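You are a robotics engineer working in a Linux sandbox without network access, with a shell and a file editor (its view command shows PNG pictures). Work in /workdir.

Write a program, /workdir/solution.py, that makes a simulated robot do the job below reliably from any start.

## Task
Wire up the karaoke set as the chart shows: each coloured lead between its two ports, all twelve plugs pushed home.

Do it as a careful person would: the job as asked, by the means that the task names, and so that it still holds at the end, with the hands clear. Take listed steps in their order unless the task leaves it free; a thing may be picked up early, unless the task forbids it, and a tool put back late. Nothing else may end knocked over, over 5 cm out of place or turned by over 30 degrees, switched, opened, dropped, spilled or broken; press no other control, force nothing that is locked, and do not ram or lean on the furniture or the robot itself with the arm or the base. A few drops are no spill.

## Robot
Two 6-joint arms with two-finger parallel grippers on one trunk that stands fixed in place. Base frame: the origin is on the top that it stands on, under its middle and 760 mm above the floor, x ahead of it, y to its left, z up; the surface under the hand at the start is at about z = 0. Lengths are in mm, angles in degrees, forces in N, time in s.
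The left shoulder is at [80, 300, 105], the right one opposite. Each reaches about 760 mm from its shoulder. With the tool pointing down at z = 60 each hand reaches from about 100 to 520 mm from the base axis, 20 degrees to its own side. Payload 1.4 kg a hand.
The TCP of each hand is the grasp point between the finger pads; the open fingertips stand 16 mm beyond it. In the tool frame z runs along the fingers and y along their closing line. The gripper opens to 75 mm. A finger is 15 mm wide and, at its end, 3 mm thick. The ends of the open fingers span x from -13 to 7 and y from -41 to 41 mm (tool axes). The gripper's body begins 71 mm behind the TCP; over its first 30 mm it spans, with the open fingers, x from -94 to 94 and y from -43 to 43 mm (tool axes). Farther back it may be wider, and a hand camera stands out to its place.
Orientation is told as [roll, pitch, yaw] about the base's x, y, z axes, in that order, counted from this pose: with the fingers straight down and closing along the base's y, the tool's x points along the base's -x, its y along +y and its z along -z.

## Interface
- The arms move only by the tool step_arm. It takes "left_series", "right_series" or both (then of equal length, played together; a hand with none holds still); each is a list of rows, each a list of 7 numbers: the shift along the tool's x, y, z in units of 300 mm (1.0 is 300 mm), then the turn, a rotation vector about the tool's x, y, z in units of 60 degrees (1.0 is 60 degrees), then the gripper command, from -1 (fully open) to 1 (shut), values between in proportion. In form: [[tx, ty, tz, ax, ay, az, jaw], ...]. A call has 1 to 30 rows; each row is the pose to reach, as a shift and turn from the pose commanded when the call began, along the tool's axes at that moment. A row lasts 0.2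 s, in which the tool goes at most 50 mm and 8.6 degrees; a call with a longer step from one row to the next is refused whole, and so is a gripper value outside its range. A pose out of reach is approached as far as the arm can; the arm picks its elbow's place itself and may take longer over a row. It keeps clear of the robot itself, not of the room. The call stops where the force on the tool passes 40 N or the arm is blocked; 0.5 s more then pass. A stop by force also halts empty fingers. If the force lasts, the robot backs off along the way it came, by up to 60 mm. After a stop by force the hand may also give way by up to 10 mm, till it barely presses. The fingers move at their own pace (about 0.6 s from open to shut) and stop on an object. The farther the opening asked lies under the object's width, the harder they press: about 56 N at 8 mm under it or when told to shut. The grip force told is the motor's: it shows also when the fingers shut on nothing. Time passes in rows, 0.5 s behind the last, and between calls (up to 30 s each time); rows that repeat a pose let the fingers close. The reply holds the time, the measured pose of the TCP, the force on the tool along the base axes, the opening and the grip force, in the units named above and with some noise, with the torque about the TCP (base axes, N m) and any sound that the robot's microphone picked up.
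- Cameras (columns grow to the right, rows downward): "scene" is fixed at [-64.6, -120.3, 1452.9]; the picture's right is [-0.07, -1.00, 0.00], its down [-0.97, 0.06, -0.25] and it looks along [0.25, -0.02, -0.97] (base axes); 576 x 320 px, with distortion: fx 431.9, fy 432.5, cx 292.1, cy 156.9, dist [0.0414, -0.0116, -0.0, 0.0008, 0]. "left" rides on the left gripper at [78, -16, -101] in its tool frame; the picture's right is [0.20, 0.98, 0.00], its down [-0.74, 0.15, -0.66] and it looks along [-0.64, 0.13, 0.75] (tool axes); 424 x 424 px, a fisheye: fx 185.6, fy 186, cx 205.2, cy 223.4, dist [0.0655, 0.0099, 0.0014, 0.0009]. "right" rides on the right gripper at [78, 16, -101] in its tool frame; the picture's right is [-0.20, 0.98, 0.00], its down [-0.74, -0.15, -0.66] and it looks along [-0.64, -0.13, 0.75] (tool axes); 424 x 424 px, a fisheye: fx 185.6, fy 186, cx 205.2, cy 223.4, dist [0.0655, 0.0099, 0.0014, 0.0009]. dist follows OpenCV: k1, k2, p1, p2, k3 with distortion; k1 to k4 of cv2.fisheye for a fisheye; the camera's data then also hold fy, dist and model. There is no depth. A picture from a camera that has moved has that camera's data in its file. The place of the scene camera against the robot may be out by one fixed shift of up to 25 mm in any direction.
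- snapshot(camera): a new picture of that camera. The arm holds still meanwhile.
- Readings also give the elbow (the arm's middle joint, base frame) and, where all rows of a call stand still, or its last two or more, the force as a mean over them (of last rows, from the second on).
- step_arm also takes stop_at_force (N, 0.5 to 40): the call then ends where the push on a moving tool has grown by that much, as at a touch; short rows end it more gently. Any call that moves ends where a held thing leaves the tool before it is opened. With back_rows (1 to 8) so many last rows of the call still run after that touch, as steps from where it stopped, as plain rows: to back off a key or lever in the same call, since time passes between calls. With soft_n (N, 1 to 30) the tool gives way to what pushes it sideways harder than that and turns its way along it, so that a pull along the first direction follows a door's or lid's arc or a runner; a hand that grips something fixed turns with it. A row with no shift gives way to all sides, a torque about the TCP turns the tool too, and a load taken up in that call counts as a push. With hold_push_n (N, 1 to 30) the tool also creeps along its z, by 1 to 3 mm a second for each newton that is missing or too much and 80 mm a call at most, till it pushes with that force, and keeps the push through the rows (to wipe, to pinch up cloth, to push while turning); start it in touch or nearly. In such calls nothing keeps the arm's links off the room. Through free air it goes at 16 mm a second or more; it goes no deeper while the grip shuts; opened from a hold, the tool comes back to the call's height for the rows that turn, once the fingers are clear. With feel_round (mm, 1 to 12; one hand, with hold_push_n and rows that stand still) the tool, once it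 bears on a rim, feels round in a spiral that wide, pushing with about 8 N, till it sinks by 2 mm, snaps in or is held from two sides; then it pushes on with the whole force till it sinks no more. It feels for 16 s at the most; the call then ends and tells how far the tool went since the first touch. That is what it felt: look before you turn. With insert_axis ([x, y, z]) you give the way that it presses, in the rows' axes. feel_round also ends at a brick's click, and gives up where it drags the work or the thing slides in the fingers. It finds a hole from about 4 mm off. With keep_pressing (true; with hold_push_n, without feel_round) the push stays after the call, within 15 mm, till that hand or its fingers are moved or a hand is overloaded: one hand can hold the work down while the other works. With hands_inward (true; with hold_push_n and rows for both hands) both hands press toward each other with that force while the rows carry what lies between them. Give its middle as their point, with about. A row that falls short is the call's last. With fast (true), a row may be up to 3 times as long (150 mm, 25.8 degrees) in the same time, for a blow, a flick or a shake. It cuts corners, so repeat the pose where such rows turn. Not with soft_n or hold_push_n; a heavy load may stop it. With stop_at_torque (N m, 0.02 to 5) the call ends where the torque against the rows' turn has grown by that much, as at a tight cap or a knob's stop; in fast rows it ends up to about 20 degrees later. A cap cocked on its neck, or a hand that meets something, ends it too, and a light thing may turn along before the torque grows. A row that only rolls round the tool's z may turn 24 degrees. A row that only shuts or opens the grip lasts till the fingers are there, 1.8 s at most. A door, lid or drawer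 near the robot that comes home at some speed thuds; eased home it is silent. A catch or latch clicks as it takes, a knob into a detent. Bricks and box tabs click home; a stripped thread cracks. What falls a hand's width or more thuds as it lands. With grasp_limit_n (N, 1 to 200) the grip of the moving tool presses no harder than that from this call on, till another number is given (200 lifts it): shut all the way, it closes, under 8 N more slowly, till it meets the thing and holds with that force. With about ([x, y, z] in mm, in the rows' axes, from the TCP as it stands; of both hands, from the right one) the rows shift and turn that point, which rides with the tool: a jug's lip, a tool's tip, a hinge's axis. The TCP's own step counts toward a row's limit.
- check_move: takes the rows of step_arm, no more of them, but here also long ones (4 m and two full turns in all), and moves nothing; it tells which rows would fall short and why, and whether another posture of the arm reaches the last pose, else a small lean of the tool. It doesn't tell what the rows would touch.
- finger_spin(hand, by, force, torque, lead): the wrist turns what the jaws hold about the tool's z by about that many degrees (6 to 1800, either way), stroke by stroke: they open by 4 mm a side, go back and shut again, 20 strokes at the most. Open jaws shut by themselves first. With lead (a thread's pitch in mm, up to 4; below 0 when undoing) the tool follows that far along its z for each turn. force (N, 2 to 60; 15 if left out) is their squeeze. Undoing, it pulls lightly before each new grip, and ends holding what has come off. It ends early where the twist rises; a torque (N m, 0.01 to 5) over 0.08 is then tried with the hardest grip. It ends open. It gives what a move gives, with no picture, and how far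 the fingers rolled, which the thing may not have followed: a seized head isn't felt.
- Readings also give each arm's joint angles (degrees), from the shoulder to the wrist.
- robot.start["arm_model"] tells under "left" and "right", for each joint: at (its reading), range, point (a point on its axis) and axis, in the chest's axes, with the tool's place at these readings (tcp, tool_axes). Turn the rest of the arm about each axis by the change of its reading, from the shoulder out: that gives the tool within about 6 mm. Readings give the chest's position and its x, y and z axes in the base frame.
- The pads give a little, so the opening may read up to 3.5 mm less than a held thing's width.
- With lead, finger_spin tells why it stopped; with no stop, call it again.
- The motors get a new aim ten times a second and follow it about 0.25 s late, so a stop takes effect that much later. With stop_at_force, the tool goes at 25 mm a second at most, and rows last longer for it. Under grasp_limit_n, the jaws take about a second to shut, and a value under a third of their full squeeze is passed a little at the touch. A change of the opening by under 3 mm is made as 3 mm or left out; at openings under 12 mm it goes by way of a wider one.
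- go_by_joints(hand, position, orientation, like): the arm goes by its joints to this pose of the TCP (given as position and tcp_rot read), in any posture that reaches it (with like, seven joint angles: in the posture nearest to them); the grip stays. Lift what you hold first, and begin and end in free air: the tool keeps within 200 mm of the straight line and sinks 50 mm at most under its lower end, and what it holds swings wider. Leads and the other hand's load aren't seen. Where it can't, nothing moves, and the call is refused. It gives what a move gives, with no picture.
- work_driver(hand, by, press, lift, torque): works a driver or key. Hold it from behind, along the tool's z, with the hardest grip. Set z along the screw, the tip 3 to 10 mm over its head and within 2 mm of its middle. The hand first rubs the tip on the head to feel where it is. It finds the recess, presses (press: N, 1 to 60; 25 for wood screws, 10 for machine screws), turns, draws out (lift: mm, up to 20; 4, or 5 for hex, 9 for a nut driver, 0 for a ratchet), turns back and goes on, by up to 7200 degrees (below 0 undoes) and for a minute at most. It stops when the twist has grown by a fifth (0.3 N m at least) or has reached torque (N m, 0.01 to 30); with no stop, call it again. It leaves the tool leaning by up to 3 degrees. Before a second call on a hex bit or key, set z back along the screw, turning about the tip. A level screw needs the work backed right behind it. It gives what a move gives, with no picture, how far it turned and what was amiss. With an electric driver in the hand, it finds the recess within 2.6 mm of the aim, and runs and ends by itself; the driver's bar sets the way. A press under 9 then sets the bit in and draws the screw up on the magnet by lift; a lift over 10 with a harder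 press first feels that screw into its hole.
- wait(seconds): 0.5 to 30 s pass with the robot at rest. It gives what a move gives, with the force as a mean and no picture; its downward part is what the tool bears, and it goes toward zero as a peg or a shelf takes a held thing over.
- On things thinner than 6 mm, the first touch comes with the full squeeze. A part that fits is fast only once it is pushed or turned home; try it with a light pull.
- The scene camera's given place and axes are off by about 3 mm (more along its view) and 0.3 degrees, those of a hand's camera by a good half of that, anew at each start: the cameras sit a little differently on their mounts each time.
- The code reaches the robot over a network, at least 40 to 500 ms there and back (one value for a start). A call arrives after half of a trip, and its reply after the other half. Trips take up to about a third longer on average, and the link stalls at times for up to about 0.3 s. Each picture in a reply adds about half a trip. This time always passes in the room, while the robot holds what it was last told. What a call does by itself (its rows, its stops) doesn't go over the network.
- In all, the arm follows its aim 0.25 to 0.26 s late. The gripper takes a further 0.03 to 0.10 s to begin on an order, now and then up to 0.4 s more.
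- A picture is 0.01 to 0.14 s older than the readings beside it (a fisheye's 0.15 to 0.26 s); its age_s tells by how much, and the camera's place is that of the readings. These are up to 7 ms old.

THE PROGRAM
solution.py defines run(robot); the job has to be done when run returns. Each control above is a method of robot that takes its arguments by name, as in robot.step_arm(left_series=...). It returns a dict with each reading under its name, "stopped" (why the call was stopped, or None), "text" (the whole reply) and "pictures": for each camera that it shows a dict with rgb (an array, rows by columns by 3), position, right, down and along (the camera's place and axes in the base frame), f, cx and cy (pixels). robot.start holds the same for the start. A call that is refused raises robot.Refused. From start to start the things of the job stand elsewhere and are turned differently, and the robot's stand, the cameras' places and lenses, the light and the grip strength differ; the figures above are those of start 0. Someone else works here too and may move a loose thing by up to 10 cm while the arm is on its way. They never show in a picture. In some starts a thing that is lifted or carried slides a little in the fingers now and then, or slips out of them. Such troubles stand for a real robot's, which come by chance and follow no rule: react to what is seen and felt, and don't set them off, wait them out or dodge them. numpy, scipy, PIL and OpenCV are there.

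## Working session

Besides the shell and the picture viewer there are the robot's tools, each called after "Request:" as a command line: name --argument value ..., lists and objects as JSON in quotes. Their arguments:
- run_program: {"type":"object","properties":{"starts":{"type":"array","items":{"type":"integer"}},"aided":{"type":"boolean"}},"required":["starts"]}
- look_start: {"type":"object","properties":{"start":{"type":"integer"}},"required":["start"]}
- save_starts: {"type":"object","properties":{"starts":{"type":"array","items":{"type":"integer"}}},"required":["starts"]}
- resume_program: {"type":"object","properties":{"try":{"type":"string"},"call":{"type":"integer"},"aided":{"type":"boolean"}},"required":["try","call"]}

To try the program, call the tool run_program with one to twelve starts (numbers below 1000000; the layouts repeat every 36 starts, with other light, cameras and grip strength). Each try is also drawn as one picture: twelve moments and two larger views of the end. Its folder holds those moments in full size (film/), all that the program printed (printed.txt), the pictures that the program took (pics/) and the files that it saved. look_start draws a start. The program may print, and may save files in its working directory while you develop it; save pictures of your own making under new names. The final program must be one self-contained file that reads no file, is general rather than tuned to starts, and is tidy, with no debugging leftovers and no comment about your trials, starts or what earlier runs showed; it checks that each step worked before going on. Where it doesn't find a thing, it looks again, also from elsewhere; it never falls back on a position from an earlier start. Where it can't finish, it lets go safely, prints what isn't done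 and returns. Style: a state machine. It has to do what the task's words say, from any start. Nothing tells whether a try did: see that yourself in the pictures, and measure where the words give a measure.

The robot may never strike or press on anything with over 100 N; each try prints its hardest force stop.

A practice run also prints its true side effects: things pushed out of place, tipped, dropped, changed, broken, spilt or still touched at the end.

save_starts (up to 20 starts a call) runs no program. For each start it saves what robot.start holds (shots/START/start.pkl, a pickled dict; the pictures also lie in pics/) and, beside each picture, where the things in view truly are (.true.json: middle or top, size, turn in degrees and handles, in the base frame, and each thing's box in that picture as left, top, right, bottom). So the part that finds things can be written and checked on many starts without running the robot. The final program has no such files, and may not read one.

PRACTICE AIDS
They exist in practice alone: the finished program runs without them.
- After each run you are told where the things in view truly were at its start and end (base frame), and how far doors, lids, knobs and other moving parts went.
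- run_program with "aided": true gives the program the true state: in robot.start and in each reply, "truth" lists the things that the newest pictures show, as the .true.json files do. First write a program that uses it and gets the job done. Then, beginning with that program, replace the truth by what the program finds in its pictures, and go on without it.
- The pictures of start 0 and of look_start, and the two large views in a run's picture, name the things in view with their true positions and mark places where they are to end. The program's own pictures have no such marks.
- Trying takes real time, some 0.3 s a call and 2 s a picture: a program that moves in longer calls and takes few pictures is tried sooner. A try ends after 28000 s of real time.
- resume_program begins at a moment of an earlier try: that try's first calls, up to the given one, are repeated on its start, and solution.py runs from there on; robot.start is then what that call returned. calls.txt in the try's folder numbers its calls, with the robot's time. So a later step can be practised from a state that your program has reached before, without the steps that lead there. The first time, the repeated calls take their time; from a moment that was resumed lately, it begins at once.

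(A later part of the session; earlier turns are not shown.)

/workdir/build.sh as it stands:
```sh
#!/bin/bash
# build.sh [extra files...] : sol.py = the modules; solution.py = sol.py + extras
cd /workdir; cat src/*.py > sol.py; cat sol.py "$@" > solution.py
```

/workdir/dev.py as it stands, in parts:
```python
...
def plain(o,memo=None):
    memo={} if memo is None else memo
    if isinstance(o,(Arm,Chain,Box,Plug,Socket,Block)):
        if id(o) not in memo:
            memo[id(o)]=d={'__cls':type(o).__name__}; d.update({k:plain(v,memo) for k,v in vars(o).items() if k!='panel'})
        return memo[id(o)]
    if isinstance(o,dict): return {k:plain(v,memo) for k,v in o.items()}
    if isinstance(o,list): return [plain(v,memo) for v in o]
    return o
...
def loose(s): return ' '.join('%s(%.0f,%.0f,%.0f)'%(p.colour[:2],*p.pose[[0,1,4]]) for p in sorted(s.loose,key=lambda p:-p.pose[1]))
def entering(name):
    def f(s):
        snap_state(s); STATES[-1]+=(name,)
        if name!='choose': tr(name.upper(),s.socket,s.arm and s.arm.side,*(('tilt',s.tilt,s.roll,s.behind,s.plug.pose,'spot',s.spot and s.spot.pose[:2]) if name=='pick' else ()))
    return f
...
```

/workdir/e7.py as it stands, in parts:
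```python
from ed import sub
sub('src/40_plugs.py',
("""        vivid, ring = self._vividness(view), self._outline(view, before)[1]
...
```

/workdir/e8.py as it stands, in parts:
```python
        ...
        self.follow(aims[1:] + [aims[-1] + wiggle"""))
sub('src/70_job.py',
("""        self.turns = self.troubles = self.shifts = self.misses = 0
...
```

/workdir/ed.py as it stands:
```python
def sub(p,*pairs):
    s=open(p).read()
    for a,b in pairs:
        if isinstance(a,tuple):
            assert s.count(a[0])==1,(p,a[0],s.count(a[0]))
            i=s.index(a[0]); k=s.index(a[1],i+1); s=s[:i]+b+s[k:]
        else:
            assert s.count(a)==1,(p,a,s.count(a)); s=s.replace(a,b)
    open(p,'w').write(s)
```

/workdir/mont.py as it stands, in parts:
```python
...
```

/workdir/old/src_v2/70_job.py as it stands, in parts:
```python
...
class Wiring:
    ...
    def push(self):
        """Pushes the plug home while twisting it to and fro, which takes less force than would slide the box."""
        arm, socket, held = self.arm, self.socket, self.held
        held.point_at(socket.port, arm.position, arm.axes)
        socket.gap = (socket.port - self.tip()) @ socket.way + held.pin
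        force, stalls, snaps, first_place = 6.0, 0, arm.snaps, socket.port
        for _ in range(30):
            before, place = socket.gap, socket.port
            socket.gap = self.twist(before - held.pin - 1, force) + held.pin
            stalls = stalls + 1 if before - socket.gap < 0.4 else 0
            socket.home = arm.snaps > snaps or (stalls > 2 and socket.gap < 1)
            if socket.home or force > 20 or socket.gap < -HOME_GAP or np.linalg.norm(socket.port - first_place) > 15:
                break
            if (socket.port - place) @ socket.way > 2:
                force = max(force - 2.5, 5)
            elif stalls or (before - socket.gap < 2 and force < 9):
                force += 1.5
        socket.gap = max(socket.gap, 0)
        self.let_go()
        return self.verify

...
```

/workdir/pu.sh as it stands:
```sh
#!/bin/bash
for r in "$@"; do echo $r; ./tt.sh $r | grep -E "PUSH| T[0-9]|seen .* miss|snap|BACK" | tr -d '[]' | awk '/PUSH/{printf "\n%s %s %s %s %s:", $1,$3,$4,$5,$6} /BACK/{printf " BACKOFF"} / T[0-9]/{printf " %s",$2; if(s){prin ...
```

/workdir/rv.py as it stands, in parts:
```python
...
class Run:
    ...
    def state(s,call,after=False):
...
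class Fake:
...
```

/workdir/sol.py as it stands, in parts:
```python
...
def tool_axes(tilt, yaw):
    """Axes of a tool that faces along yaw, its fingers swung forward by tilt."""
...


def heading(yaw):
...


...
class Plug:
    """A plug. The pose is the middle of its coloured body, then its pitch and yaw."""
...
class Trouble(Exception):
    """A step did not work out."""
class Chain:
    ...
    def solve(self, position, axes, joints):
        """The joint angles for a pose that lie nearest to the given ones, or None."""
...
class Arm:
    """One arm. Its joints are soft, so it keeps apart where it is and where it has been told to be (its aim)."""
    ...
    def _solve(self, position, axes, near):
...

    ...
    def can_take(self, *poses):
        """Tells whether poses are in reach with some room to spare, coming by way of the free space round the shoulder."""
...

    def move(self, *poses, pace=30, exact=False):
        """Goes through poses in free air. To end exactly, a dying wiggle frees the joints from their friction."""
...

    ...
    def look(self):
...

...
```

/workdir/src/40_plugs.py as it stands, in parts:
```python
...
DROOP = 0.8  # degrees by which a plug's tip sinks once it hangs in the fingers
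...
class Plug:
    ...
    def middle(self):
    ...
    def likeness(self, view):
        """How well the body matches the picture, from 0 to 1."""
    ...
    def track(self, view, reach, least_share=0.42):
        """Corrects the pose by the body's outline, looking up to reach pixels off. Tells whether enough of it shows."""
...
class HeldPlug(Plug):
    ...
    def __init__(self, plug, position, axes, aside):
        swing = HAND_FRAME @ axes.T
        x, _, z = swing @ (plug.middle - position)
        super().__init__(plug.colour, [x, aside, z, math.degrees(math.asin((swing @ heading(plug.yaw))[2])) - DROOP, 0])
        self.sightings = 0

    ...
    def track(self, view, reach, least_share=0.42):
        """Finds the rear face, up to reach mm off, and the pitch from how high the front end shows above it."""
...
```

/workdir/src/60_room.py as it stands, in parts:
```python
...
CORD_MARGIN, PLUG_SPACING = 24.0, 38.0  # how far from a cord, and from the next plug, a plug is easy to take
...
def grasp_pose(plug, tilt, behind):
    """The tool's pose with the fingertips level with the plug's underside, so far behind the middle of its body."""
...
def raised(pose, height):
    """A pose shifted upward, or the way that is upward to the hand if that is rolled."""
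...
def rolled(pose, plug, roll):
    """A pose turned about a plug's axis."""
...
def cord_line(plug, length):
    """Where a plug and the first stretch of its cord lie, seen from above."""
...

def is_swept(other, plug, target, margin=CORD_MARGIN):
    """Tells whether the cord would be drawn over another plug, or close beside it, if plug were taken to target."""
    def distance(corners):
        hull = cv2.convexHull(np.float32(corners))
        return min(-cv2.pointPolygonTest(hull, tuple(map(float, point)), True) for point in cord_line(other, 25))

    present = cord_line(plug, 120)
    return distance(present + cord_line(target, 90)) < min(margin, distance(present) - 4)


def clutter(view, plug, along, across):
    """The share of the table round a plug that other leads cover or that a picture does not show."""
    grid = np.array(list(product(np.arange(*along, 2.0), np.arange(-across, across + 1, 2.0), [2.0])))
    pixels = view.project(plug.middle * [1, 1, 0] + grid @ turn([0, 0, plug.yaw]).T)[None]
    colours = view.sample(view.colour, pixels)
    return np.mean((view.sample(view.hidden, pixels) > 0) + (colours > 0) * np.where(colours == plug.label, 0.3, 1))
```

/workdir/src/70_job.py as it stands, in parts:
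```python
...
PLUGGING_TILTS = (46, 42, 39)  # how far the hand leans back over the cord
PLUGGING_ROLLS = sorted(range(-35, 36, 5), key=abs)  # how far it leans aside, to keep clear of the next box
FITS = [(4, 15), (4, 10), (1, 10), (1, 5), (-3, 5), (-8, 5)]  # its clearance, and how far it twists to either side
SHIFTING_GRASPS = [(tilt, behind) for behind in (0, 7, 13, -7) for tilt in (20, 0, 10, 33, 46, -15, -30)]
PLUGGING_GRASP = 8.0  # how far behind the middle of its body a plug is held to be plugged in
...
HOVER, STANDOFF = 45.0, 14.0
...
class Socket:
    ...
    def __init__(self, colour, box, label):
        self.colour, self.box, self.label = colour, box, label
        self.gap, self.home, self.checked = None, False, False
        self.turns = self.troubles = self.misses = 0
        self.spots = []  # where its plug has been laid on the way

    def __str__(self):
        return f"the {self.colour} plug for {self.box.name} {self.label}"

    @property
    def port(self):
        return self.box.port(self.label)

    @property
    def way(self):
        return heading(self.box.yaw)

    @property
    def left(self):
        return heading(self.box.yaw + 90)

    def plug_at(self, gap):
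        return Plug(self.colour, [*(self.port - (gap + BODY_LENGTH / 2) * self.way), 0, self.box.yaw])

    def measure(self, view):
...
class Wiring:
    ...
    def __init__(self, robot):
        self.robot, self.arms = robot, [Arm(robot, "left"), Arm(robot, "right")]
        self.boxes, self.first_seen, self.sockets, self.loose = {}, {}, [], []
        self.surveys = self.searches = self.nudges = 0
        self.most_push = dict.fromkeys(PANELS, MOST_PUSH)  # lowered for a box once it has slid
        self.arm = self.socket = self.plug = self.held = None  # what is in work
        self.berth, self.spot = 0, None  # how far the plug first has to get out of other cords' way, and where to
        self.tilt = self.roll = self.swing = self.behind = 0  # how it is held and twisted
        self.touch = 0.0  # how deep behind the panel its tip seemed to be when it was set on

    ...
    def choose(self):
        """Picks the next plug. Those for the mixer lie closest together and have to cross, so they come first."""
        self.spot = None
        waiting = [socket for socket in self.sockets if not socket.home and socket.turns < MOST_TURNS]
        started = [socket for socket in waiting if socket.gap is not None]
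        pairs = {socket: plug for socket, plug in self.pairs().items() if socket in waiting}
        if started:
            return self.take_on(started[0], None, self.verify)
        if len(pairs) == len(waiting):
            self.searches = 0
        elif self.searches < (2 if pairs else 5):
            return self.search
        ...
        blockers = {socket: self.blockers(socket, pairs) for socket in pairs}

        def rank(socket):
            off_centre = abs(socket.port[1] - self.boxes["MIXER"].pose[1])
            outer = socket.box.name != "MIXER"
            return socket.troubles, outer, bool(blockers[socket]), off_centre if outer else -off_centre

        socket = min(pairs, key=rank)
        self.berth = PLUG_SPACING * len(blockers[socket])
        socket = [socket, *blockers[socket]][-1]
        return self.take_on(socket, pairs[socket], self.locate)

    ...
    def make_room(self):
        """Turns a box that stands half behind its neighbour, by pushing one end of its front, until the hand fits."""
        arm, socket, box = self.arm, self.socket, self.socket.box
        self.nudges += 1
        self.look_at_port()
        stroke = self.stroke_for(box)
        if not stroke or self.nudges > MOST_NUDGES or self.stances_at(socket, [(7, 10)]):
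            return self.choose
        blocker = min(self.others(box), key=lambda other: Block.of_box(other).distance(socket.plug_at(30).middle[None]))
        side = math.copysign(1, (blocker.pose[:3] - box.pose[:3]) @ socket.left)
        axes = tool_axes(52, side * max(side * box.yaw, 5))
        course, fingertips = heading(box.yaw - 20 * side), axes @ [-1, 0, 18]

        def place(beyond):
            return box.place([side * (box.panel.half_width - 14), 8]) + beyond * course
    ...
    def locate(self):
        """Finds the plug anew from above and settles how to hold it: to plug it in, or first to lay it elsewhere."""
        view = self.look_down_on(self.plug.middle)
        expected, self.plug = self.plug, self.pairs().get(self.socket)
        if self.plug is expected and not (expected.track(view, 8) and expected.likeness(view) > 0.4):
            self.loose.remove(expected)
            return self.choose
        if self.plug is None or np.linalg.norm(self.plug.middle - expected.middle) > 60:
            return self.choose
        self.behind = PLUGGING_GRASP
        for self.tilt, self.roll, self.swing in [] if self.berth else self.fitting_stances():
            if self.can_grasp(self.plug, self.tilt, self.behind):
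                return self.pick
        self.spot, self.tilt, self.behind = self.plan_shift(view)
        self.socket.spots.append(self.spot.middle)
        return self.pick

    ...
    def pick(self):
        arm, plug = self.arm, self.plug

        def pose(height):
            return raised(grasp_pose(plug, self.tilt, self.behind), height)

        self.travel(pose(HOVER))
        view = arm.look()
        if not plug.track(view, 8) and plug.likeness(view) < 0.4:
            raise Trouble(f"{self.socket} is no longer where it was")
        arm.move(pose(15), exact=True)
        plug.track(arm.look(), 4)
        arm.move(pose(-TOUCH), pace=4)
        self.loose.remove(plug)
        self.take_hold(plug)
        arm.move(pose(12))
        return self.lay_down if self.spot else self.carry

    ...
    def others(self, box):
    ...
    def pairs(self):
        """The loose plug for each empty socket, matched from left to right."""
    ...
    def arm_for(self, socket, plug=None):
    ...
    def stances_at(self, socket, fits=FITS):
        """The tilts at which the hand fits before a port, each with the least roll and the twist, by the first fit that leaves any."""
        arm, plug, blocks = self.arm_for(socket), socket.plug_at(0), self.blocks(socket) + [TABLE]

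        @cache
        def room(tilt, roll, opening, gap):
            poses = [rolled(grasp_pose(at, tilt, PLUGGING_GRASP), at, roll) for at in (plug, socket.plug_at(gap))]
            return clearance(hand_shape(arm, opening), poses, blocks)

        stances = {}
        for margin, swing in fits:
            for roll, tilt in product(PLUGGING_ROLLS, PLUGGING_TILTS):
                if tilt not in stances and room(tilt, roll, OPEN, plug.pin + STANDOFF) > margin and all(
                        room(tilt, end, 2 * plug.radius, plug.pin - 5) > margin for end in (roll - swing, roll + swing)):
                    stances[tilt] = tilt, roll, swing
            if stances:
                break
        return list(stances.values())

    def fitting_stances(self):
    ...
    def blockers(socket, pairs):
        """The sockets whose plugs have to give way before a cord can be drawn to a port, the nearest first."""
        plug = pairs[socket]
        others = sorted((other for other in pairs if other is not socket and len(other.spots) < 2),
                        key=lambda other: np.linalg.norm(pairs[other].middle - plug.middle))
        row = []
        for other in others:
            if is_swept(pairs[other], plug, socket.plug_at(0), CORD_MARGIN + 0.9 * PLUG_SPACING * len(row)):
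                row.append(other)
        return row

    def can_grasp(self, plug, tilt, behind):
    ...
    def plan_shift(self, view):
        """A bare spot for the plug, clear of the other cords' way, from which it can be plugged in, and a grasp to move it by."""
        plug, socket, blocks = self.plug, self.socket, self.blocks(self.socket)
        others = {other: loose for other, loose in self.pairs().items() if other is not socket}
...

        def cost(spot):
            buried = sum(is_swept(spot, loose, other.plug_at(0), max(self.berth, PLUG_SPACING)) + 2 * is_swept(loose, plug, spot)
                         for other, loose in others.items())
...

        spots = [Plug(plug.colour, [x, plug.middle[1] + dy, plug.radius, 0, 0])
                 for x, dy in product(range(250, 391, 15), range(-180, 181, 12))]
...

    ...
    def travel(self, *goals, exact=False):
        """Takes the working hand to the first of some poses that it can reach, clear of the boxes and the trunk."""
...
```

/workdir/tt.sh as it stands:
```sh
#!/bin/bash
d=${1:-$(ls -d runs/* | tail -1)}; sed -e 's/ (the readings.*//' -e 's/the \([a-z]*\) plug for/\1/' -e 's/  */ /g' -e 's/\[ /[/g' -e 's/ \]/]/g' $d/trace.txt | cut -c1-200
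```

```bash
cd /workdir && python - <<'E'
from ed import sub
sub('src/40_plugs.py',
("""    @property
    def axis(self):
""",'''    @property
    def dip(self):
        """How far the plug surely points downward, as it does where its cord lies on another."""
        return max(-self.pose[3] - 1, 0)

    @property
    def axis(self):
'''),
("math.degrees(math.asin((swing @ heading(plug.yaw))[2])) - DROOP, 0])","pitch, 0])"),
("        x, _, z = swing @ (plug.middle - position)\n","        x, _, z = swing @ (plug.middle - position)\n        pitch = math.degrees(math.asin((swing @ heading(plug.yaw))[2])) - plug.dip - DROOP\n"))
sub('src/70_job.py',
(("        arm, plug = self.arm, self.plug\n\n        def pose(height):","        arm.move(pose(15), exact=True)"),
'''        arm, plug, tilt = self.arm, self.plug, self.tilt

        def pose(height):
            return raised(grasp_pose(plug, tilt, self.behind), height)

        self.travel(pose(HOVER))
        view = arm.look()
        plug.covariance = plug.covariance + np.diag([0, 0, 1.5, 5, 0]) ** 2
        if not plug.track(view, 8) and plug.likeness(view) < 0.2:
            raise Trouble(f"{self.socket} is no longer where it was")
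        if plug.dip > 1 and self.can_grasp(plug, tilt - plug.dip, self.behind):
            tilt -= plug.dip
'''))
E
sed -i "s/('tilt',s.tilt,s.roll,s.behind,/('tilt',s.tilt,s.roll,s.swing,s.behind,/" dev.py; ./build.sh dev.py; python chk.py
cat > t36.py <<'E'
# ideal simulation of the order of work from the surveyed states
from rv import *
import sys,sol,time
def line_clutter(job):
    def f(view,spot,along,across):
        grid=np.array(list(product(np.arange(*along,4.),np.arange(-across,across+1,4.))))+spot.middle[:2]; c=np.zeros(len(grid))
        for p in [p for p in job.loose if p is not job.plug]+[s.plug_at(0) for s in job.sockets if s.gap is not None]:
            for t in np.arange(-100,17,3): c=np.maximum(c,np.linalg.norm(grid-(p.middle+t*heading(p.yaw))[:2],axis=1)<(p.radius if t>-17 else 3))
        return c.mean()
    return f
for name in sys.argv[1:]:
    R=Run(name); c=[x[0] for x in R.S if x[2]=='locate'][0]; j=R.state(c); j.robot=Fake(); print(name,' '.join('%s(%.0f,%.0f)'%(p.colour[:2],*p.pose[:2]) for p in sorted(j.loose,key=lambda p:-p.pose[1])))
    first=R.state([x[0] for x in R.S if x[2]=='choose'][0]); 
    for s in first.sockets: s.spots=[]
    print('   stances at first',[(str(s)[4:],j.stances_at.__func__(first,s)[:1]) for s in first.sockets if first.stances_at(s)[:1]!=[(46,0,15)]])
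    for a in j.arms: a.robot=j.robot
    for s in j.sockets: s.spots=[]
    j.most_push={}; j.nudges=99; j.searches=9; j.use=lambda arm:setattr(j,'arm',arm); sol.clutter=line_clutter(j); out=[]
    for _ in range(22):
        t=time.time(); st=j.choose()
        if st!=j.locate or j.socket.box.name!='MIXER': break
        s=j.socket; j.arm.joints=j.arm.aim=j.arm._solve(np.array([290,j.plug.middle[1],135]),tool_axes(10,0),j.arm.as_read.rest)
        if not j.berth and j.plug.middle[0]>268 and any(j.can_grasp(j.plug,t_,8) for t_,_,_ in j.fitting_stances()):
            s.gap=0.; s.home=True; j.loose.remove(j.plug); out.append(s.colour.upper())
        else:
            try: spot,_,_=j.plan_shift(None)
            except Trouble as e: out.append('!'+s.colour); s.troubles+=1; continue
            s.spots.append(spot.middle); j.loose.remove(j.plug); j.loose.append(spot); out.append('%s[%d]>(%.0f,%.0f)'%(s.colour,j.berth,*spot.middle[:2]))
    print('  ',*out,'%.1fs'%(time.time()-t))
E
python t36.py 040_start37 040_start39 040_start58 040_start79 039_start65 039_start43 038_start18 038_start29 036_start10 035_start0
```

```text
undefined set()
unused set()
attrs set()
unused defs {'__str__'}
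040_start37 bl(303,322) ye(295,274) gr(278,235) gr(276,-34) ye(287,-82) bl(281,-118) or(265,-192) re(277,-222) pu(303,-268) pu(255,-536) re(270,-579) or(274,-630)
   stances at first [('purple plug for MUSIC L', [(46, 30, 15)])]
   YELLOW purple[76]>(265,-328) red[38]>(355,-294) orange[0]>(280,-168) ORANGE RED purple[0]>(295,-280) PURPLE green[38]>(295,2) BLUE GREEN 0.0s
040_start39 bl(213,317) ye(281,282) gr(239,247) gr(244,-19) ye(282,-74) bl(291,-116) or(240,-193) re(258,-239) pu(262,-270) pu(232,-537) re(260,-595) or(244,-634)
   stances at first [('purple plug for MUSIC L', [(39, 30, 10)])]
   YELLOW BLUE green[0]>(250,-19) green[0]>(295,-7) GREEN purple[76]>(295,-330) red[38]>(295,-299) orange[0]>(265,-169) orange[0]>(265,-169) orange[0]>(280,-217) ORANGE RED PURPLE 0.0s
040_start58 bl(284,331) ye(235,281) gr(329,238) gr(289,-30) ye(271,-67) bl(295,-110) or(232,-184) re(298,-224) pu(286,-265) pu(243,-530) re(254,-575) or(265,-624)
   stances at first [('purple plug for MUSIC L', []), ('red plug for MUSIC R', [(39, 30, 5)])]
   RED purple[38]>(310,-301) orange[0]>(265,-340) PURPLE orange[0]>(310,-304) ORANGE green[76]>(280,-30) green[76]>(310,30) yellow[38]>(250,65) BLUE yellow[0]>(250,65) yellow[0]>(265,-7) yellow[0]>(310,-7) YELLOW GREEN 0.0s
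040_start79 bl(318,631) gr(364,590) ye(275,584) gr(321,324) ye(285,237) bl(252,196) or(164,112) re(281,76) pu(299,27) pu(223,-234) re(278,-280) or(242,-323)
   stances at first [('purple plug for MUSIC L', [(46, 30, 10)])]
   RED PURPLE orange[0]>(265,64) orange[0]>(280,16) ORANGE yellow[38]>(265,369) blue[0]>(265,172) blue[0]>(265,172) blue[0]>(280,220) BLUE GREEN yellow[0]>(295,297) YELLOW 0.0s
039_start65 bl(251,335) ye(265,291) gr(336,251) gr(282,-16) ye(266,-70) bl(222,-109) or(232,-181) re(259,-219) pu(257,-260) pu(270,-528) re(263,-572) or(249,-619)
   stances at first [('purple plug for MUSIC L', []), ('red plug for MUSIC R', [])]Traceback (most recent call last):
  File "/workdir/t36.py", line 22, in <module>
    s=j.socket; j.arm.joints=j.arm.aim=j.arm._solve(np.array([290,j.plug.middle[1],135]),tool_axes(10,0),j.arm.as_read.rest)
                                       ~~~~~~~~~~~~^^^^^^^^^^^^^^^^^^^^^^^^^^^^^^^^^^^^^^^^^^^^^^^^^^^^^^^^^^^^^^^^^^^^^^^^^
  File "/workdir/sol.py", line 913, in _solve
    raise Trouble(f"the {self.side} arm cannot reach {np.round(position)}")
sol.Trouble: the right arm cannot reach [290.  23. 135.]
```

```bash
cd /workdir && for d in runs/03[5-9]* runs/040*; do [ -f $d/trace.txt ] && ./tt.sh $d | grep PICK | grep -vE "tilt -?[0-9]+ 0 " | grep "spot None" | sed "s|^|$d |"; done; ./pu.sh runs/039_start65 runs/038_start29 | grep MUSIC; python - <<'E'
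from rv import *
R=Run('040_start58'); j=R.state(430); print(j.arms[1].chain.limits)
for name,c in (('040_start58',430),('040_start37',34),('040_start79',73),('039_start65',475)):
    j=Run(name).state(c)
    s=[s for s in j.sockets if s.colour=='purple' and s.box.name=='MUSIC'][0]; arm=j.arm_for(s); print(name,arm.side,s.box.pose)
    for roll in (-30,0,20,30,45):
        pl=s.plug_at(0); print('  ',roll,arm.chain.solve(*rolled(grasp_pose(pl,46,8),pl,roll),arm.as_read.rest))
E
```

```text
runs/036_start10  433 PICK purple MUSIC L right tilt 46 14 [381.8 -380.1 4.8 -2.6 27.5] spot None
runs/036_start10  524 PICK red MUSIC R right tilt 46 -14 [264.2 -574. 4.8 -1.7 -13.6] spot None
runs/038_start29 1214 PICK purple MUSIC L right tilt 46 14 8.0 [275.7 -433.8 5.3 -1.4 -44.1] spot None
runs/038_start29 1687 PICK green MICS B left tilt 46 -28 8.0 [332.6 241.6 7.1 -0. -41.7] spot None
runs/038_start29 1814 PICK yellow MICS A left tilt 46 14 8.0 [255.8 107.6 5.9 -2.6 -36.1] spot None
runs/039_start65  475 PICK purple MUSIC L right tilt 42 14 8.0 [251.2 -450.8 5. -1.3 -29.4] spot None
runs/040_start37  436 PICK purple MUSIC L right tilt 46 14 8.0 [253.3 -466.5 6.3 0. -44.9] spot None
runs/040_start39  513 PICK red MUSIC R right tilt 46 -14 8.0 [242.7 -544.6 5.6 -0.5 -26.] spot None
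runs/040_start79  679 PICK red MUSIC R right tilt 46 -14 8.0 [277. -275. 5.1 -2.1 -18.6] spot None
417 red MIXER MUSIC R: T6.0=10.5(352) T6.0=11.4(353) SNAP T7.0=14.9
458 purple MIXER MUSIC L: T6.0=12.0(353) SNAP T6.0=15.6
498 purple MUSIC L right: T6.0=9.4(567) SNAP T6.0=12.6
535 red MUSIC R right: T6.0=10.7(566) SNAP T6.0=13.3
649 red MIXER MUSIC R: T6.0=2.7(348) T6.0=3.0(348) T6.0=3.0(348) BACKOFF T0.0=-13.1(347)=-13.1(347)
667 red MIXER MUSIC R: T6.0=3.3(348) T6.0=3.2(348) T6.0=3.3(348) BACKOFF T0.0=-13.2(347)=-13.3(347)
685 red MIXER MUSIC R: T6.0=3.3(348) T6.0=3.2(348) T6.0=3.0(348) BACKOFF T0.0=-13.3(347)=-13.2(347)
703 red MIXER MUSIC R: T6.0=3.1(348) T6.0=3.4(348) T6.0=3.1(348) BACKOFF T0.0=-13.1(347)
1062 purple MIXER MUSIC L: T6.0=15.9(349) T6.0=16.2(349) T7.5=16.6(348) T9.0=16.4(349) T10.0=15.9(349)
1238 purple MUSIC L right: T6.0=14.5(554) T6.0=22.6(557) SNAP T6.0=28
1353 red MUSIC R right: T6.0=7.1(569) T6.0=7.6(572) T7.5=12.0(575) T7.5=14.7(581)
1376 red MUSIC R right: SNAP T6.0=14.2
2703 red MIXER MUSIC R: T6.0=10.4(350) SNAP T6.0=13.1
[[-148.  173.]
 [ -88.  118.]
 [   2.  175.]
 [ -88.   88.]
 [   2.  178.]
 [-118.  118.]]
040_start58 right [ 558.3 -321.    27.8    0.2   -0.7   13.2]
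   -30 [  9.1  12.3 126.2 -13.3 107.3 -24.8]
   0 [ -3.6  13.  118.2   0.2  77.8 -11.8]
   20 [-11.5  18.2 112.8   4.8  58.6  -4.8]
   30 [-14.9  21.8 110.3   6.1  49.4  -1.3]
   45 [-19.   27.9 107.    6.3  36.4   4.8]
040_start37 right [ 495.4 -328.    30.     0.     0.     4.1]
   -30 [ 13.5   5.3 133.4  -7.2 117.5 -13.9]
   0 [ -1.3   2.1 130.9  -0.1  85.9  -2.7]
   20 [-11.2   5.5 129.2   0.2  64.9   4. ]
   30 [-15.4   8.6 128.5  -1.   55.    7.7]
   45 [-20.7  14.5 127.6  -5.   41.   14.5]
040_start79 right [500.3 -10.4  30.    0.    0.   12.9]
   -30 [ 49.   43.1  75.8  34.2 133.6  11.3]
   0 [ 40.7  30.5  93.7  18.1 108.2  21.1]
   20 [ 34.1  26.  104.4   5.   90.6  29.4]
   30 [ 30.8  25.4 109.3  -2.8  82.1  34.5]
   45 [ 26.4  26.9 115.7 -16.9  70.1  44.1]
039_start65 right [ 564.1 -308.9   26.2    0.8   -0.1   12.2]
   -30 [ 10.6  22.  114.9  -2.  110.5 -23.1]
   0 [ -0.7  22.1 108.   10.   82.   -8.8]
   20 [ -7.9  26.3 103.5  13.4  63.1  -0.5]
   30 [-11.   29.4 101.4  13.8  54.    3.9]
   45 [-14.9  34.7  98.8  12.   41.   11.7]
```

```bash
cd /workdir && python - <<'E'
from ed import sub
sub('src/70_job.py',
(("PLUGGING_ROLLS = sorted","SHIFTING_GRASPS"),
"""# Ways to fit before a port, the best first: the hand's clearance, its twist to either side and the most that it leans aside.
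FITS = [(4, 15, 20), (4, 10, 20), (4, 10, 35), (1, 10, 35), (1, 5, 35), (-3, 5, 35), (-8, 5, 35)]
AMPLE_FIT = (7, 10, 20)
"""),
("self.stances_at(socket, [(7, 10)])","self.stances_at(socket, [AMPLE_FIT])"),
("""        for margin, swing in fits:
            for roll, tilt in product(PLUGGING_ROLLS, PLUGGING_TILTS):""","""        for margin, swing, most_roll in fits:
            for roll, tilt in product(sorted(range(-most_roll, most_roll + 1, 5), key=abs), PLUGGING_TILTS):"""))
sub('t36.py',("for name in sys.argv[1:]:",'''def can_take(s,*poses):
    for p,a in poses:
        tilt=np.degrees(np.arcsin(np.hypot(*a[:2,2])))*np.sign(a[0,2])
        if np.linalg.norm((p-s.chain.pivots[0])[:2])<np.interp(tilt,[-30,0,10,20,46],[100,150,170,185,185]): return False
    return True
Arm.can_take=can_take
for name in sys.argv[1:]:'''),
("; j.arm.joints=j.arm.aim=j.arm._solve(np.array([290,j.plug.middle[1],135]),tool_axes(10,0),j.arm.as_read.rest)",""),
(" and j.plug.middle[0]>268",""))
E
./build.sh dev.py; python chk.py;python t36.py 040_start37 040_start39 040_start58 040_start79 039_start65 039_start43 038_start18 038_start29 036_start10 035_start0
```

```text
undefined set()
unused set()
attrs set()
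unused defs {'__str__'}
040_start37 bl(303,322) ye(295,274) gr(278,235) gr(276,-34) ye(287,-82) bl(281,-118) or(265,-192) re(277,-222) pu(303,-268) pu(255,-536) re(270,-579) or(274,-630)
   stances at first [('purple plug for MUSIC L', [(46, 25, 10)])]
   YELLOW purple[76]>(295,-256) purple[76]>(295,-304) red[38]>(295,-234) red[38]>(295,-234) ORANGE RED PURPLE green[38]>(295,2) BLUE GREEN 0.0s
040_start39 bl(213,317) ye(281,282) gr(239,247) gr(244,-19) ye(282,-74) bl(291,-116) or(240,-193) re(258,-239) pu(262,-270) pu(232,-537) re(260,-595) or(244,-634)
   stances at first [('purple plug for MUSIC L', [(39, 30, 10)])]
   YELLOW BLUE GREEN purple[76]>(295,-330) red[38]>(355,-335) orange[0]>(265,-169) ORANGE PURPLE RED 0.0s
040_start58 bl(284,331) ye(235,281) gr(329,238) gr(289,-30) ye(271,-67) bl(295,-110) or(232,-184) re(298,-224) pu(286,-265) pu(243,-530) re(254,-575) or(265,-624)
   stances at first [('purple plug for MUSIC L', []), ('red plug for MUSIC R', [(39, 30, 5)])]
   RED purple[38]>(310,-301) orange[0]>(265,-184) ORANGE PURPLE green[76]>(280,-30) green[76]>(310,30) yellow[38]>(250,65) BLUE YELLOW GREEN 0.0s
040_start79 bl(318,631) gr(364,590) ye(275,584) gr(321,324) ye(285,237) bl(252,196) or(164,112) re(281,76) pu(299,27) pu(223,-234) re(278,-280) or(242,-323)
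   stances at first [('purple plug for MUSIC L', [(46, 30, 10)])]
   RED PURPLE ORANGE yellow[38]>(265,369) BLUE GREEN YELLOW 0.0s
039_start65 bl(251,335) ye(265,291) gr(336,251) gr(282,-16) ye(266,-70) bl(222,-109) or(232,-181) re(259,-219) pu(257,-260) pu(270,-528) re(263,-572) or(249,-619)
   stances at first [('purple plug for MUSIC L', []), ('red plug for MUSIC R', [])]
   YELLOW BLUE RED GREEN purple[38]>(280,-284) ORANGE PURPLE 0.0s
039_start43 bl(319,631) gr(365,590) ye(275,584) gr(322,324) ye(287,237) bl(253,196) or(165,112) re(282,75) pu(301,27) pu(226,-234) re(282,-280) or(246,-323)
   stances at first [('purple plug for MUSIC L', [(42, 30, 10)])]
   RED PURPLE ORANGE yellow[38]>(265,369) BLUE GREEN YELLOW 0.0s
038_start18 bl(257,266) ye(232,228) gr(242,183) gr(235,-88) ye(266,-129) bl(274,-175) or(238,-229) re(283,-274) pu(269,-320) pu(277,-593) re(284,-629) or(222,-668)
   stances at first []
   RED YELLOW green[38]>(265,-52) BLUE GREEN purple[38]>(280,-344) orange[0]>(265,-229) ORANGE PURPLE 0.0s
038_start29 bl(253,333) ye(267,288) gr(337,250) gr(279,-18) ye(261,-70) bl(218,-110) or(228,-183) re(254,-221) pu(252,-263) pu(265,-527) re(259,-572) or(244,-619)
   stances at first [('green plug for MICS B', [(46, -25, 10)]), ('purple plug for MUSIC L', []), ('red plug for MUSIC R', [(46, 15, 15)])]
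   YELLOW GREEN BLUE purple[76]>(265,-287) red[38]>(280,-245) ORANGE RED PURPLE 0.0s
036_start10 bl(281,323) ye(292,275) gr(287,240) gr(275,-31) ye(282,-82) bl(264,-119) or(263,-176) re(249,-223) pu(297,-265) pu(234,-530) re(267,-576) or(257,-615)
   stances at first [('purple plug for MUSIC L', []), ('red plug for MUSIC R', [(46, 10, 15)])]
   YELLOW RED green[38]>(280,-7) BLUE GREEN purple[38]>(295,-289) ORANGE PURPLE 0.0s
035_start0 bl(214,323) ye(251,275) gr(284,237) gr(282,-35) ye(269,-83) bl(245,-117) or(216,-187) re(283,-224) pu(267,-277) pu(235,-542) re(286,-580) or(282,-621)
   stances at first []
   RED orange[0]>(250,-175) ORANGE YELLOW PURPLE green[38]>(295,1) BLUE GREEN 0.0s
```

```bash
cd /workdir && python - <<'E'
from ed import sub
sub('src/60_room.py',
(("def is_swept(","def clutter("),'''def intrusion(other, plug, target, margin=CORD_MARGIN):
    """How far the cord would come within a margin round another plug if plug were taken to target; 0 if not at all."""
    def distance(corners):
        hull = cv2.convexHull(np.float32(corners))
        return min(-cv2.pointPolygonTest(hull, tuple(map(float, point)), True) for point in cord_line(other, 25))

    present = cord_line(plug, 120)
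    return max(min(margin, distance(present) - 4) - distance(present + cord_line(target, 90)), 0)


'''))
sub('src/70_job.py',
("if is_swept(pairs[other], plug,","if intrusion(pairs[other], plug,"),
(("            buried = sum(is_swept(spot","        spots = [Plug("),'''            in_the_way = sum(intrusion(spot, loose, other.plug_at(0), max(self.berth, PLUG_SPACING))
                             for other, loose in others.items() if other.is_outer <= socket.is_outer)
            crossed = sum(intrusion(loose, plug, spot) > 0 for loose in others.values())
            tried = sum(np.linalg.norm(spot.middle - before) < 40 for before in socket.spots)
            return (np.linalg.norm(spot.middle - plug.middle) + 1.1 * np.linalg.norm(spot.middle - socket.port)
                    + 6 * in_the_way + 400 * crossed + 120 * tried + 2500 * clutter(view, spot, (-40, 40), 24))

'''),
("""            outer = socket.box.name != "MIXER"
            return socket.troubles, outer, bool(blockers[socket]), off_centre if outer else -off_centre""",
"""            return socket.troubles, socket.is_outer, bool(blockers[socket]), off_centre if socket.is_outer else -off_centre"""),
("        self.colour, self.box, self.label = colour, box, label\n","        self.colour, self.box, self.label, self.is_outer = colour, box, label, box.name != \"MIXER\"\n"))
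sub('t36.py',("for s in j.sockets: s.spots=[]","for s in j.sockets: s.spots=[]; s.is_outer=s.box.name!='MIXER'"),("    print('   stances at first'","    0 and print('   stances at first'"),("if st!=j.locate or j.socket.box.name!='MIXER': break","if st!=j.locate: break"),("range(22)","range(30)"))
E
./build.sh dev.py; python chk.py;python t36.py 040_start37 040_start39 040_start58 040_start79 039_start65 039_start43 038_start18 038_start29 036_start10 035_start0
```

```text
undefined set()
unused set()
attrs set()
unused defs {'__str__'}
040_start37 bl(303,322) ye(295,274) gr(278,235) gr(276,-34) ye(287,-82) bl(281,-118) or(265,-192) re(277,-222) pu(303,-268) pu(255,-536) re(270,-579) or(274,-630)
   YELLOW purple[76]>(325,-328) red[38]>(265,-378) ORANGE PURPLE RED green[38]>(280,-10) BLUE GREEN PURPLE GREEN RED YELLOW BLUE ORANGE 0.0s
040_start39 bl(213,317) ye(281,282) gr(239,247) gr(244,-19) ye(282,-74) bl(291,-116) or(240,-193) re(258,-239) pu(262,-270) pu(232,-537) re(260,-595) or(244,-634)
   YELLOW BLUE GREEN purple[76]>(295,-330) red[38]>(355,-323) orange[0]>(250,-169) ORANGE RED PURPLE PURPLE green[0]>(325,67) GREEN RED YELLOW ORANGE blue[0]>(280,329) BLUE 0.0s
040_start58 bl(284,331) ye(235,281) gr(329,238) gr(289,-30) ye(271,-67) bl(295,-110) or(232,-184) re(298,-224) pu(286,-265) pu(243,-530) re(254,-575) or(265,-624)
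   RED purple[38]>(295,-289) orange[0]>(250,-172) ORANGE PURPLE green[76]>(310,30) yellow[38]>(250,65) BLUE GREEN YELLOW PURPLE RED GREEN yellow[0]>(340,173) YELLOW ORANGE BLUE 0.0s
040_start79 bl(318,631) gr(364,590) ye(275,584) gr(321,324) ye(285,237) bl(252,196) or(164,112) re(281,76) pu(299,27) pu(223,-234) re(278,-280) or(242,-323)
   RED PURPLE ORANGE yellow[38]>(265,369) BLUE GREEN YELLOW purple[0]>(385,-102) PURPLE RED YELLOW GREEN BLUE ORANGE 0.0s
039_start65 bl(251,335) ye(265,291) gr(336,251) gr(282,-16) ye(266,-70) bl(222,-109) or(232,-181) re(259,-219) pu(257,-260) pu(270,-528) re(263,-572) or(249,-619)
   YELLOW BLUE RED GREEN purple[38]>(280,-284) ORANGE PURPLE PURPLE RED GREEN YELLOW ORANGE BLUE 0.0s
039_start43 bl(319,631) gr(365,590) ye(275,584) gr(322,324) ye(287,237) bl(253,196) or(165,112) re(282,75) pu(301,27) pu(226,-234) re(282,-280) or(246,-323)
   RED PURPLE ORANGE yellow[38]>(265,369) BLUE GREEN YELLOW YELLOW GREEN BLUE purple[38]>(385,-66) RED ORANGE PURPLE 0.0s
038_start18 bl(257,266) ye(232,228) gr(242,183) gr(235,-88) ye(266,-129) bl(274,-175) or(238,-229) re(283,-274) pu(269,-320) pu(277,-593) re(284,-629) or(222,-668)
   RED YELLOW green[38]>(250,-64) BLUE GREEN purple[38]>(280,-344) orange[0]>(265,-217) ORANGE PURPLE PURPLE GREEN RED yellow[0]>(340,132) YELLOW ORANGE blue[0]>(370,218) BLUE 0.0s
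038_start29 bl(253,333) ye(267,288) gr(337,250) gr(279,-18) ye(261,-70) bl(218,-110) or(228,-183) re(254,-221) pu(252,-263) pu(265,-527) re(259,-572) or(244,-619)
   YELLOW GREEN BLUE purple[76]>(265,-287) red[38]>(325,-257) ORANGE RED PURPLE GREEN PURPLE YELLOW RED BLUE ORANGE 0.0s
036_start10 bl(281,323) ye(292,275) gr(287,240) gr(275,-31) ye(282,-82) bl(264,-119) or(263,-176) re(249,-223) pu(297,-265) pu(234,-530) re(267,-576) or(257,-615)
   YELLOW RED green[38]>(280,-7) BLUE GREEN purple[38]>(295,-289) ORANGE PURPLE PURPLE GREEN RED YELLOW ORANGE BLUE 0.0s
035_start0 bl(214,323) ye(251,275) gr(284,237) gr(282,-35) ye(269,-83) bl(245,-117) or(216,-187) re(283,-224) pu(267,-277) pu(235,-542) re(286,-580) or(282,-621)
   RED orange[0]>(250,-163) ORANGE YELLOW PURPLE green[38]>(295,1) BLUE GREEN GREEN PURPLE yellow[0]>(340,191) YELLOW RED blue[0]>(280,335) BLUE ORANGE 0.0s
```

```bash
cd /workdir && python - <<'E'
from ed import sub
sub('src/70_job.py',
("""        self.berth = PLUG_SPACING * len(blockers[socket])
        socket = [socket, *blockers[socket]][-1]
""","""        if blockers[socket]:
            self.sweep = pairs[socket], socket.plug_at(0), PLUG_SPACING * len(blockers[socket])
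            socket = blockers[socket][-1]
"""),
("        self.spot = None\n        waiting","        self.sweep = self.spot = None\n        waiting"),
("self.berth, self.spot = 0, None  # how far the plug first has to get out of other cords' way, and where to","self.sweep = self.spot = None  # another cord's move that the plug first has to give way to, and where it is to lie"),
("[] if self.berth else","[] if self.sweep else"),
(("            in_the_way = sum(","            tried = "),'''            in_the_way = intrusion(spot, *self.sweep) if self.sweep else 0
            crossed = sum(intrusion(loose, plug, spot) > 0 or (loose.middle[1] < plug.middle[1]) != (loose.middle[1] < spot.middle[1])
                          for loose in others.values())
'''),
("""            return socket.troubles, socket.is_outer, bool(blockers[socket]), off_centre if socket.is_outer else -off_centre""",
"""            outer = socket.box.name != "MIXER"
            return socket.troubles, outer, bool(blockers[socket]), off_centre if outer else -off_centre"""),
("        self.colour, self.box, self.label, self.is_outer = colour, box, label, box.name != \"MIXER\"\n","        self.colour, self.box, self.label = colour, box, label\n"))
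sub('t36.py',("if not j.berth and","if not j.sweep and"),("j.berth,","j.sweep[2] if j.sweep else 0,"))
sub('dev.py',("    if isinstance(o,list): return [plain(v,memo) for v in o]","    if isinstance(o,(list,tuple)): return [plain(v,memo) for v in o]"))
E
./build.sh dev.py; python chk.py;python t36.py 040_start37 040_start39 040_start58 040_start79 039_start65 039_start43 038_start18 038_start29 036_start10 035_start0
```

```text
undefined set()
unused set()
attrs set()
unused defs {'__str__'}
040_start37 bl(303,322) ye(295,274) gr(278,235) gr(276,-34) ye(287,-82) bl(281,-118) or(265,-192) re(277,-222) pu(303,-268) pu(255,-536) re(270,-579) or(274,-630)
   YELLOW purple[76]>(325,-328) red[38]>(295,-282) ORANGE RED PURPLE green[38]>(280,-10) BLUE GREEN PURPLE GREEN RED YELLOW BLUE ORANGE 0.0s
040_start39 bl(213,317) ye(281,282) gr(239,247) gr(244,-19) ye(282,-74) bl(291,-116) or(240,-193) re(258,-239) pu(262,-270) pu(232,-537) re(260,-595) or(244,-634)
   YELLOW BLUE GREEN purple[76]>(295,-330) red[38]>(355,-323) orange[0]>(280,-217) ORANGE RED PURPLE PURPLE green[0]>(325,139) GREEN RED YELLOW ORANGE blue[0]>(280,329) BLUE 0.0s
040_start58 bl(284,331) ye(235,281) gr(329,238) gr(289,-30) ye(271,-67) bl(295,-110) or(232,-184) re(298,-224) pu(286,-265) pu(243,-530) re(254,-575) or(265,-624)
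   RED purple[38]>(295,-289) orange[0]>(265,-184) ORANGE PURPLE green[76]>(310,30) yellow[38]>(310,-7) BLUE YELLOW GREEN PURPLE RED GREEN yellow[0]>(340,173) YELLOW ORANGE BLUE 0.0s
040_start79 bl(318,631) gr(364,590) ye(275,584) gr(321,324) ye(285,237) bl(252,196) or(164,112) re(281,76) pu(299,27) pu(223,-234) re(278,-280) or(242,-323)
   RED PURPLE ORANGE yellow[38]>(280,285) BLUE YELLOW GREEN purple[0]>(385,-102) PURPLE RED YELLOW GREEN BLUE ORANGE 0.0s
039_start65 bl(251,335) ye(265,291) gr(336,251) gr(282,-16) ye(266,-70) bl(222,-109) or(232,-181) re(259,-219) pu(257,-260) pu(270,-528) re(263,-572) or(249,-619)
   YELLOW BLUE RED GREEN purple[38]>(280,-284) ORANGE PURPLE PURPLE RED GREEN YELLOW ORANGE BLUE 0.0s
039_start43 bl(319,631) gr(365,590) ye(275,584) gr(322,324) ye(287,237) bl(253,196) or(165,112) re(282,75) pu(301,27) pu(226,-234) re(282,-280) or(246,-323)
   RED PURPLE ORANGE yellow[38]>(280,285) BLUE YELLOW GREEN YELLOW GREEN BLUE purple[38]>(385,-66) RED ORANGE PURPLE 0.0s
038_start18 bl(257,266) ye(232,228) gr(242,183) gr(235,-88) ye(266,-129) bl(274,-175) or(238,-229) re(283,-274) pu(269,-320) pu(277,-593) re(284,-629) or(222,-668)
   RED YELLOW green[38]>(250,-64) BLUE GREEN purple[38]>(280,-344) orange[0]>(265,-229) ORANGE PURPLE PURPLE GREEN RED yellow[0]>(340,132) YELLOW ORANGE blue[0]>(370,218) BLUE 0.0s
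038_start29 bl(253,333) ye(267,288) gr(337,250) gr(279,-18) ye(261,-70) bl(218,-110) or(228,-183) re(254,-221) pu(252,-263) pu(265,-527) re(259,-572) or(244,-619)
   YELLOW GREEN BLUE purple[76]>(265,-287) red[38]>(280,-245) ORANGE RED PURPLE GREEN PURPLE YELLOW RED BLUE ORANGE 0.0s
036_start10 bl(281,323) ye(292,275) gr(287,240) gr(275,-31) ye(282,-82) bl(264,-119) or(263,-176) re(249,-223) pu(297,-265) pu(234,-530) re(267,-576) or(257,-615)
   YELLOW RED green[38]>(280,-7) BLUE GREEN purple[38]>(295,-289) ORANGE PURPLE PURPLE GREEN RED YELLOW ORANGE BLUE 0.0s
035_start0 bl(214,323) ye(251,275) gr(284,237) gr(282,-35) ye(269,-83) bl(245,-117) or(216,-187) re(283,-224) pu(267,-277) pu(235,-542) re(286,-580) or(282,-621)
   RED orange[0]>(250,-175) ORANGE YELLOW PURPLE green[38]>(295,1) BLUE GREEN GREEN PURPLE yellow[0]>(340,191) YELLOW RED blue[0]>(280,335) BLUE ORANGE 0.0s
```

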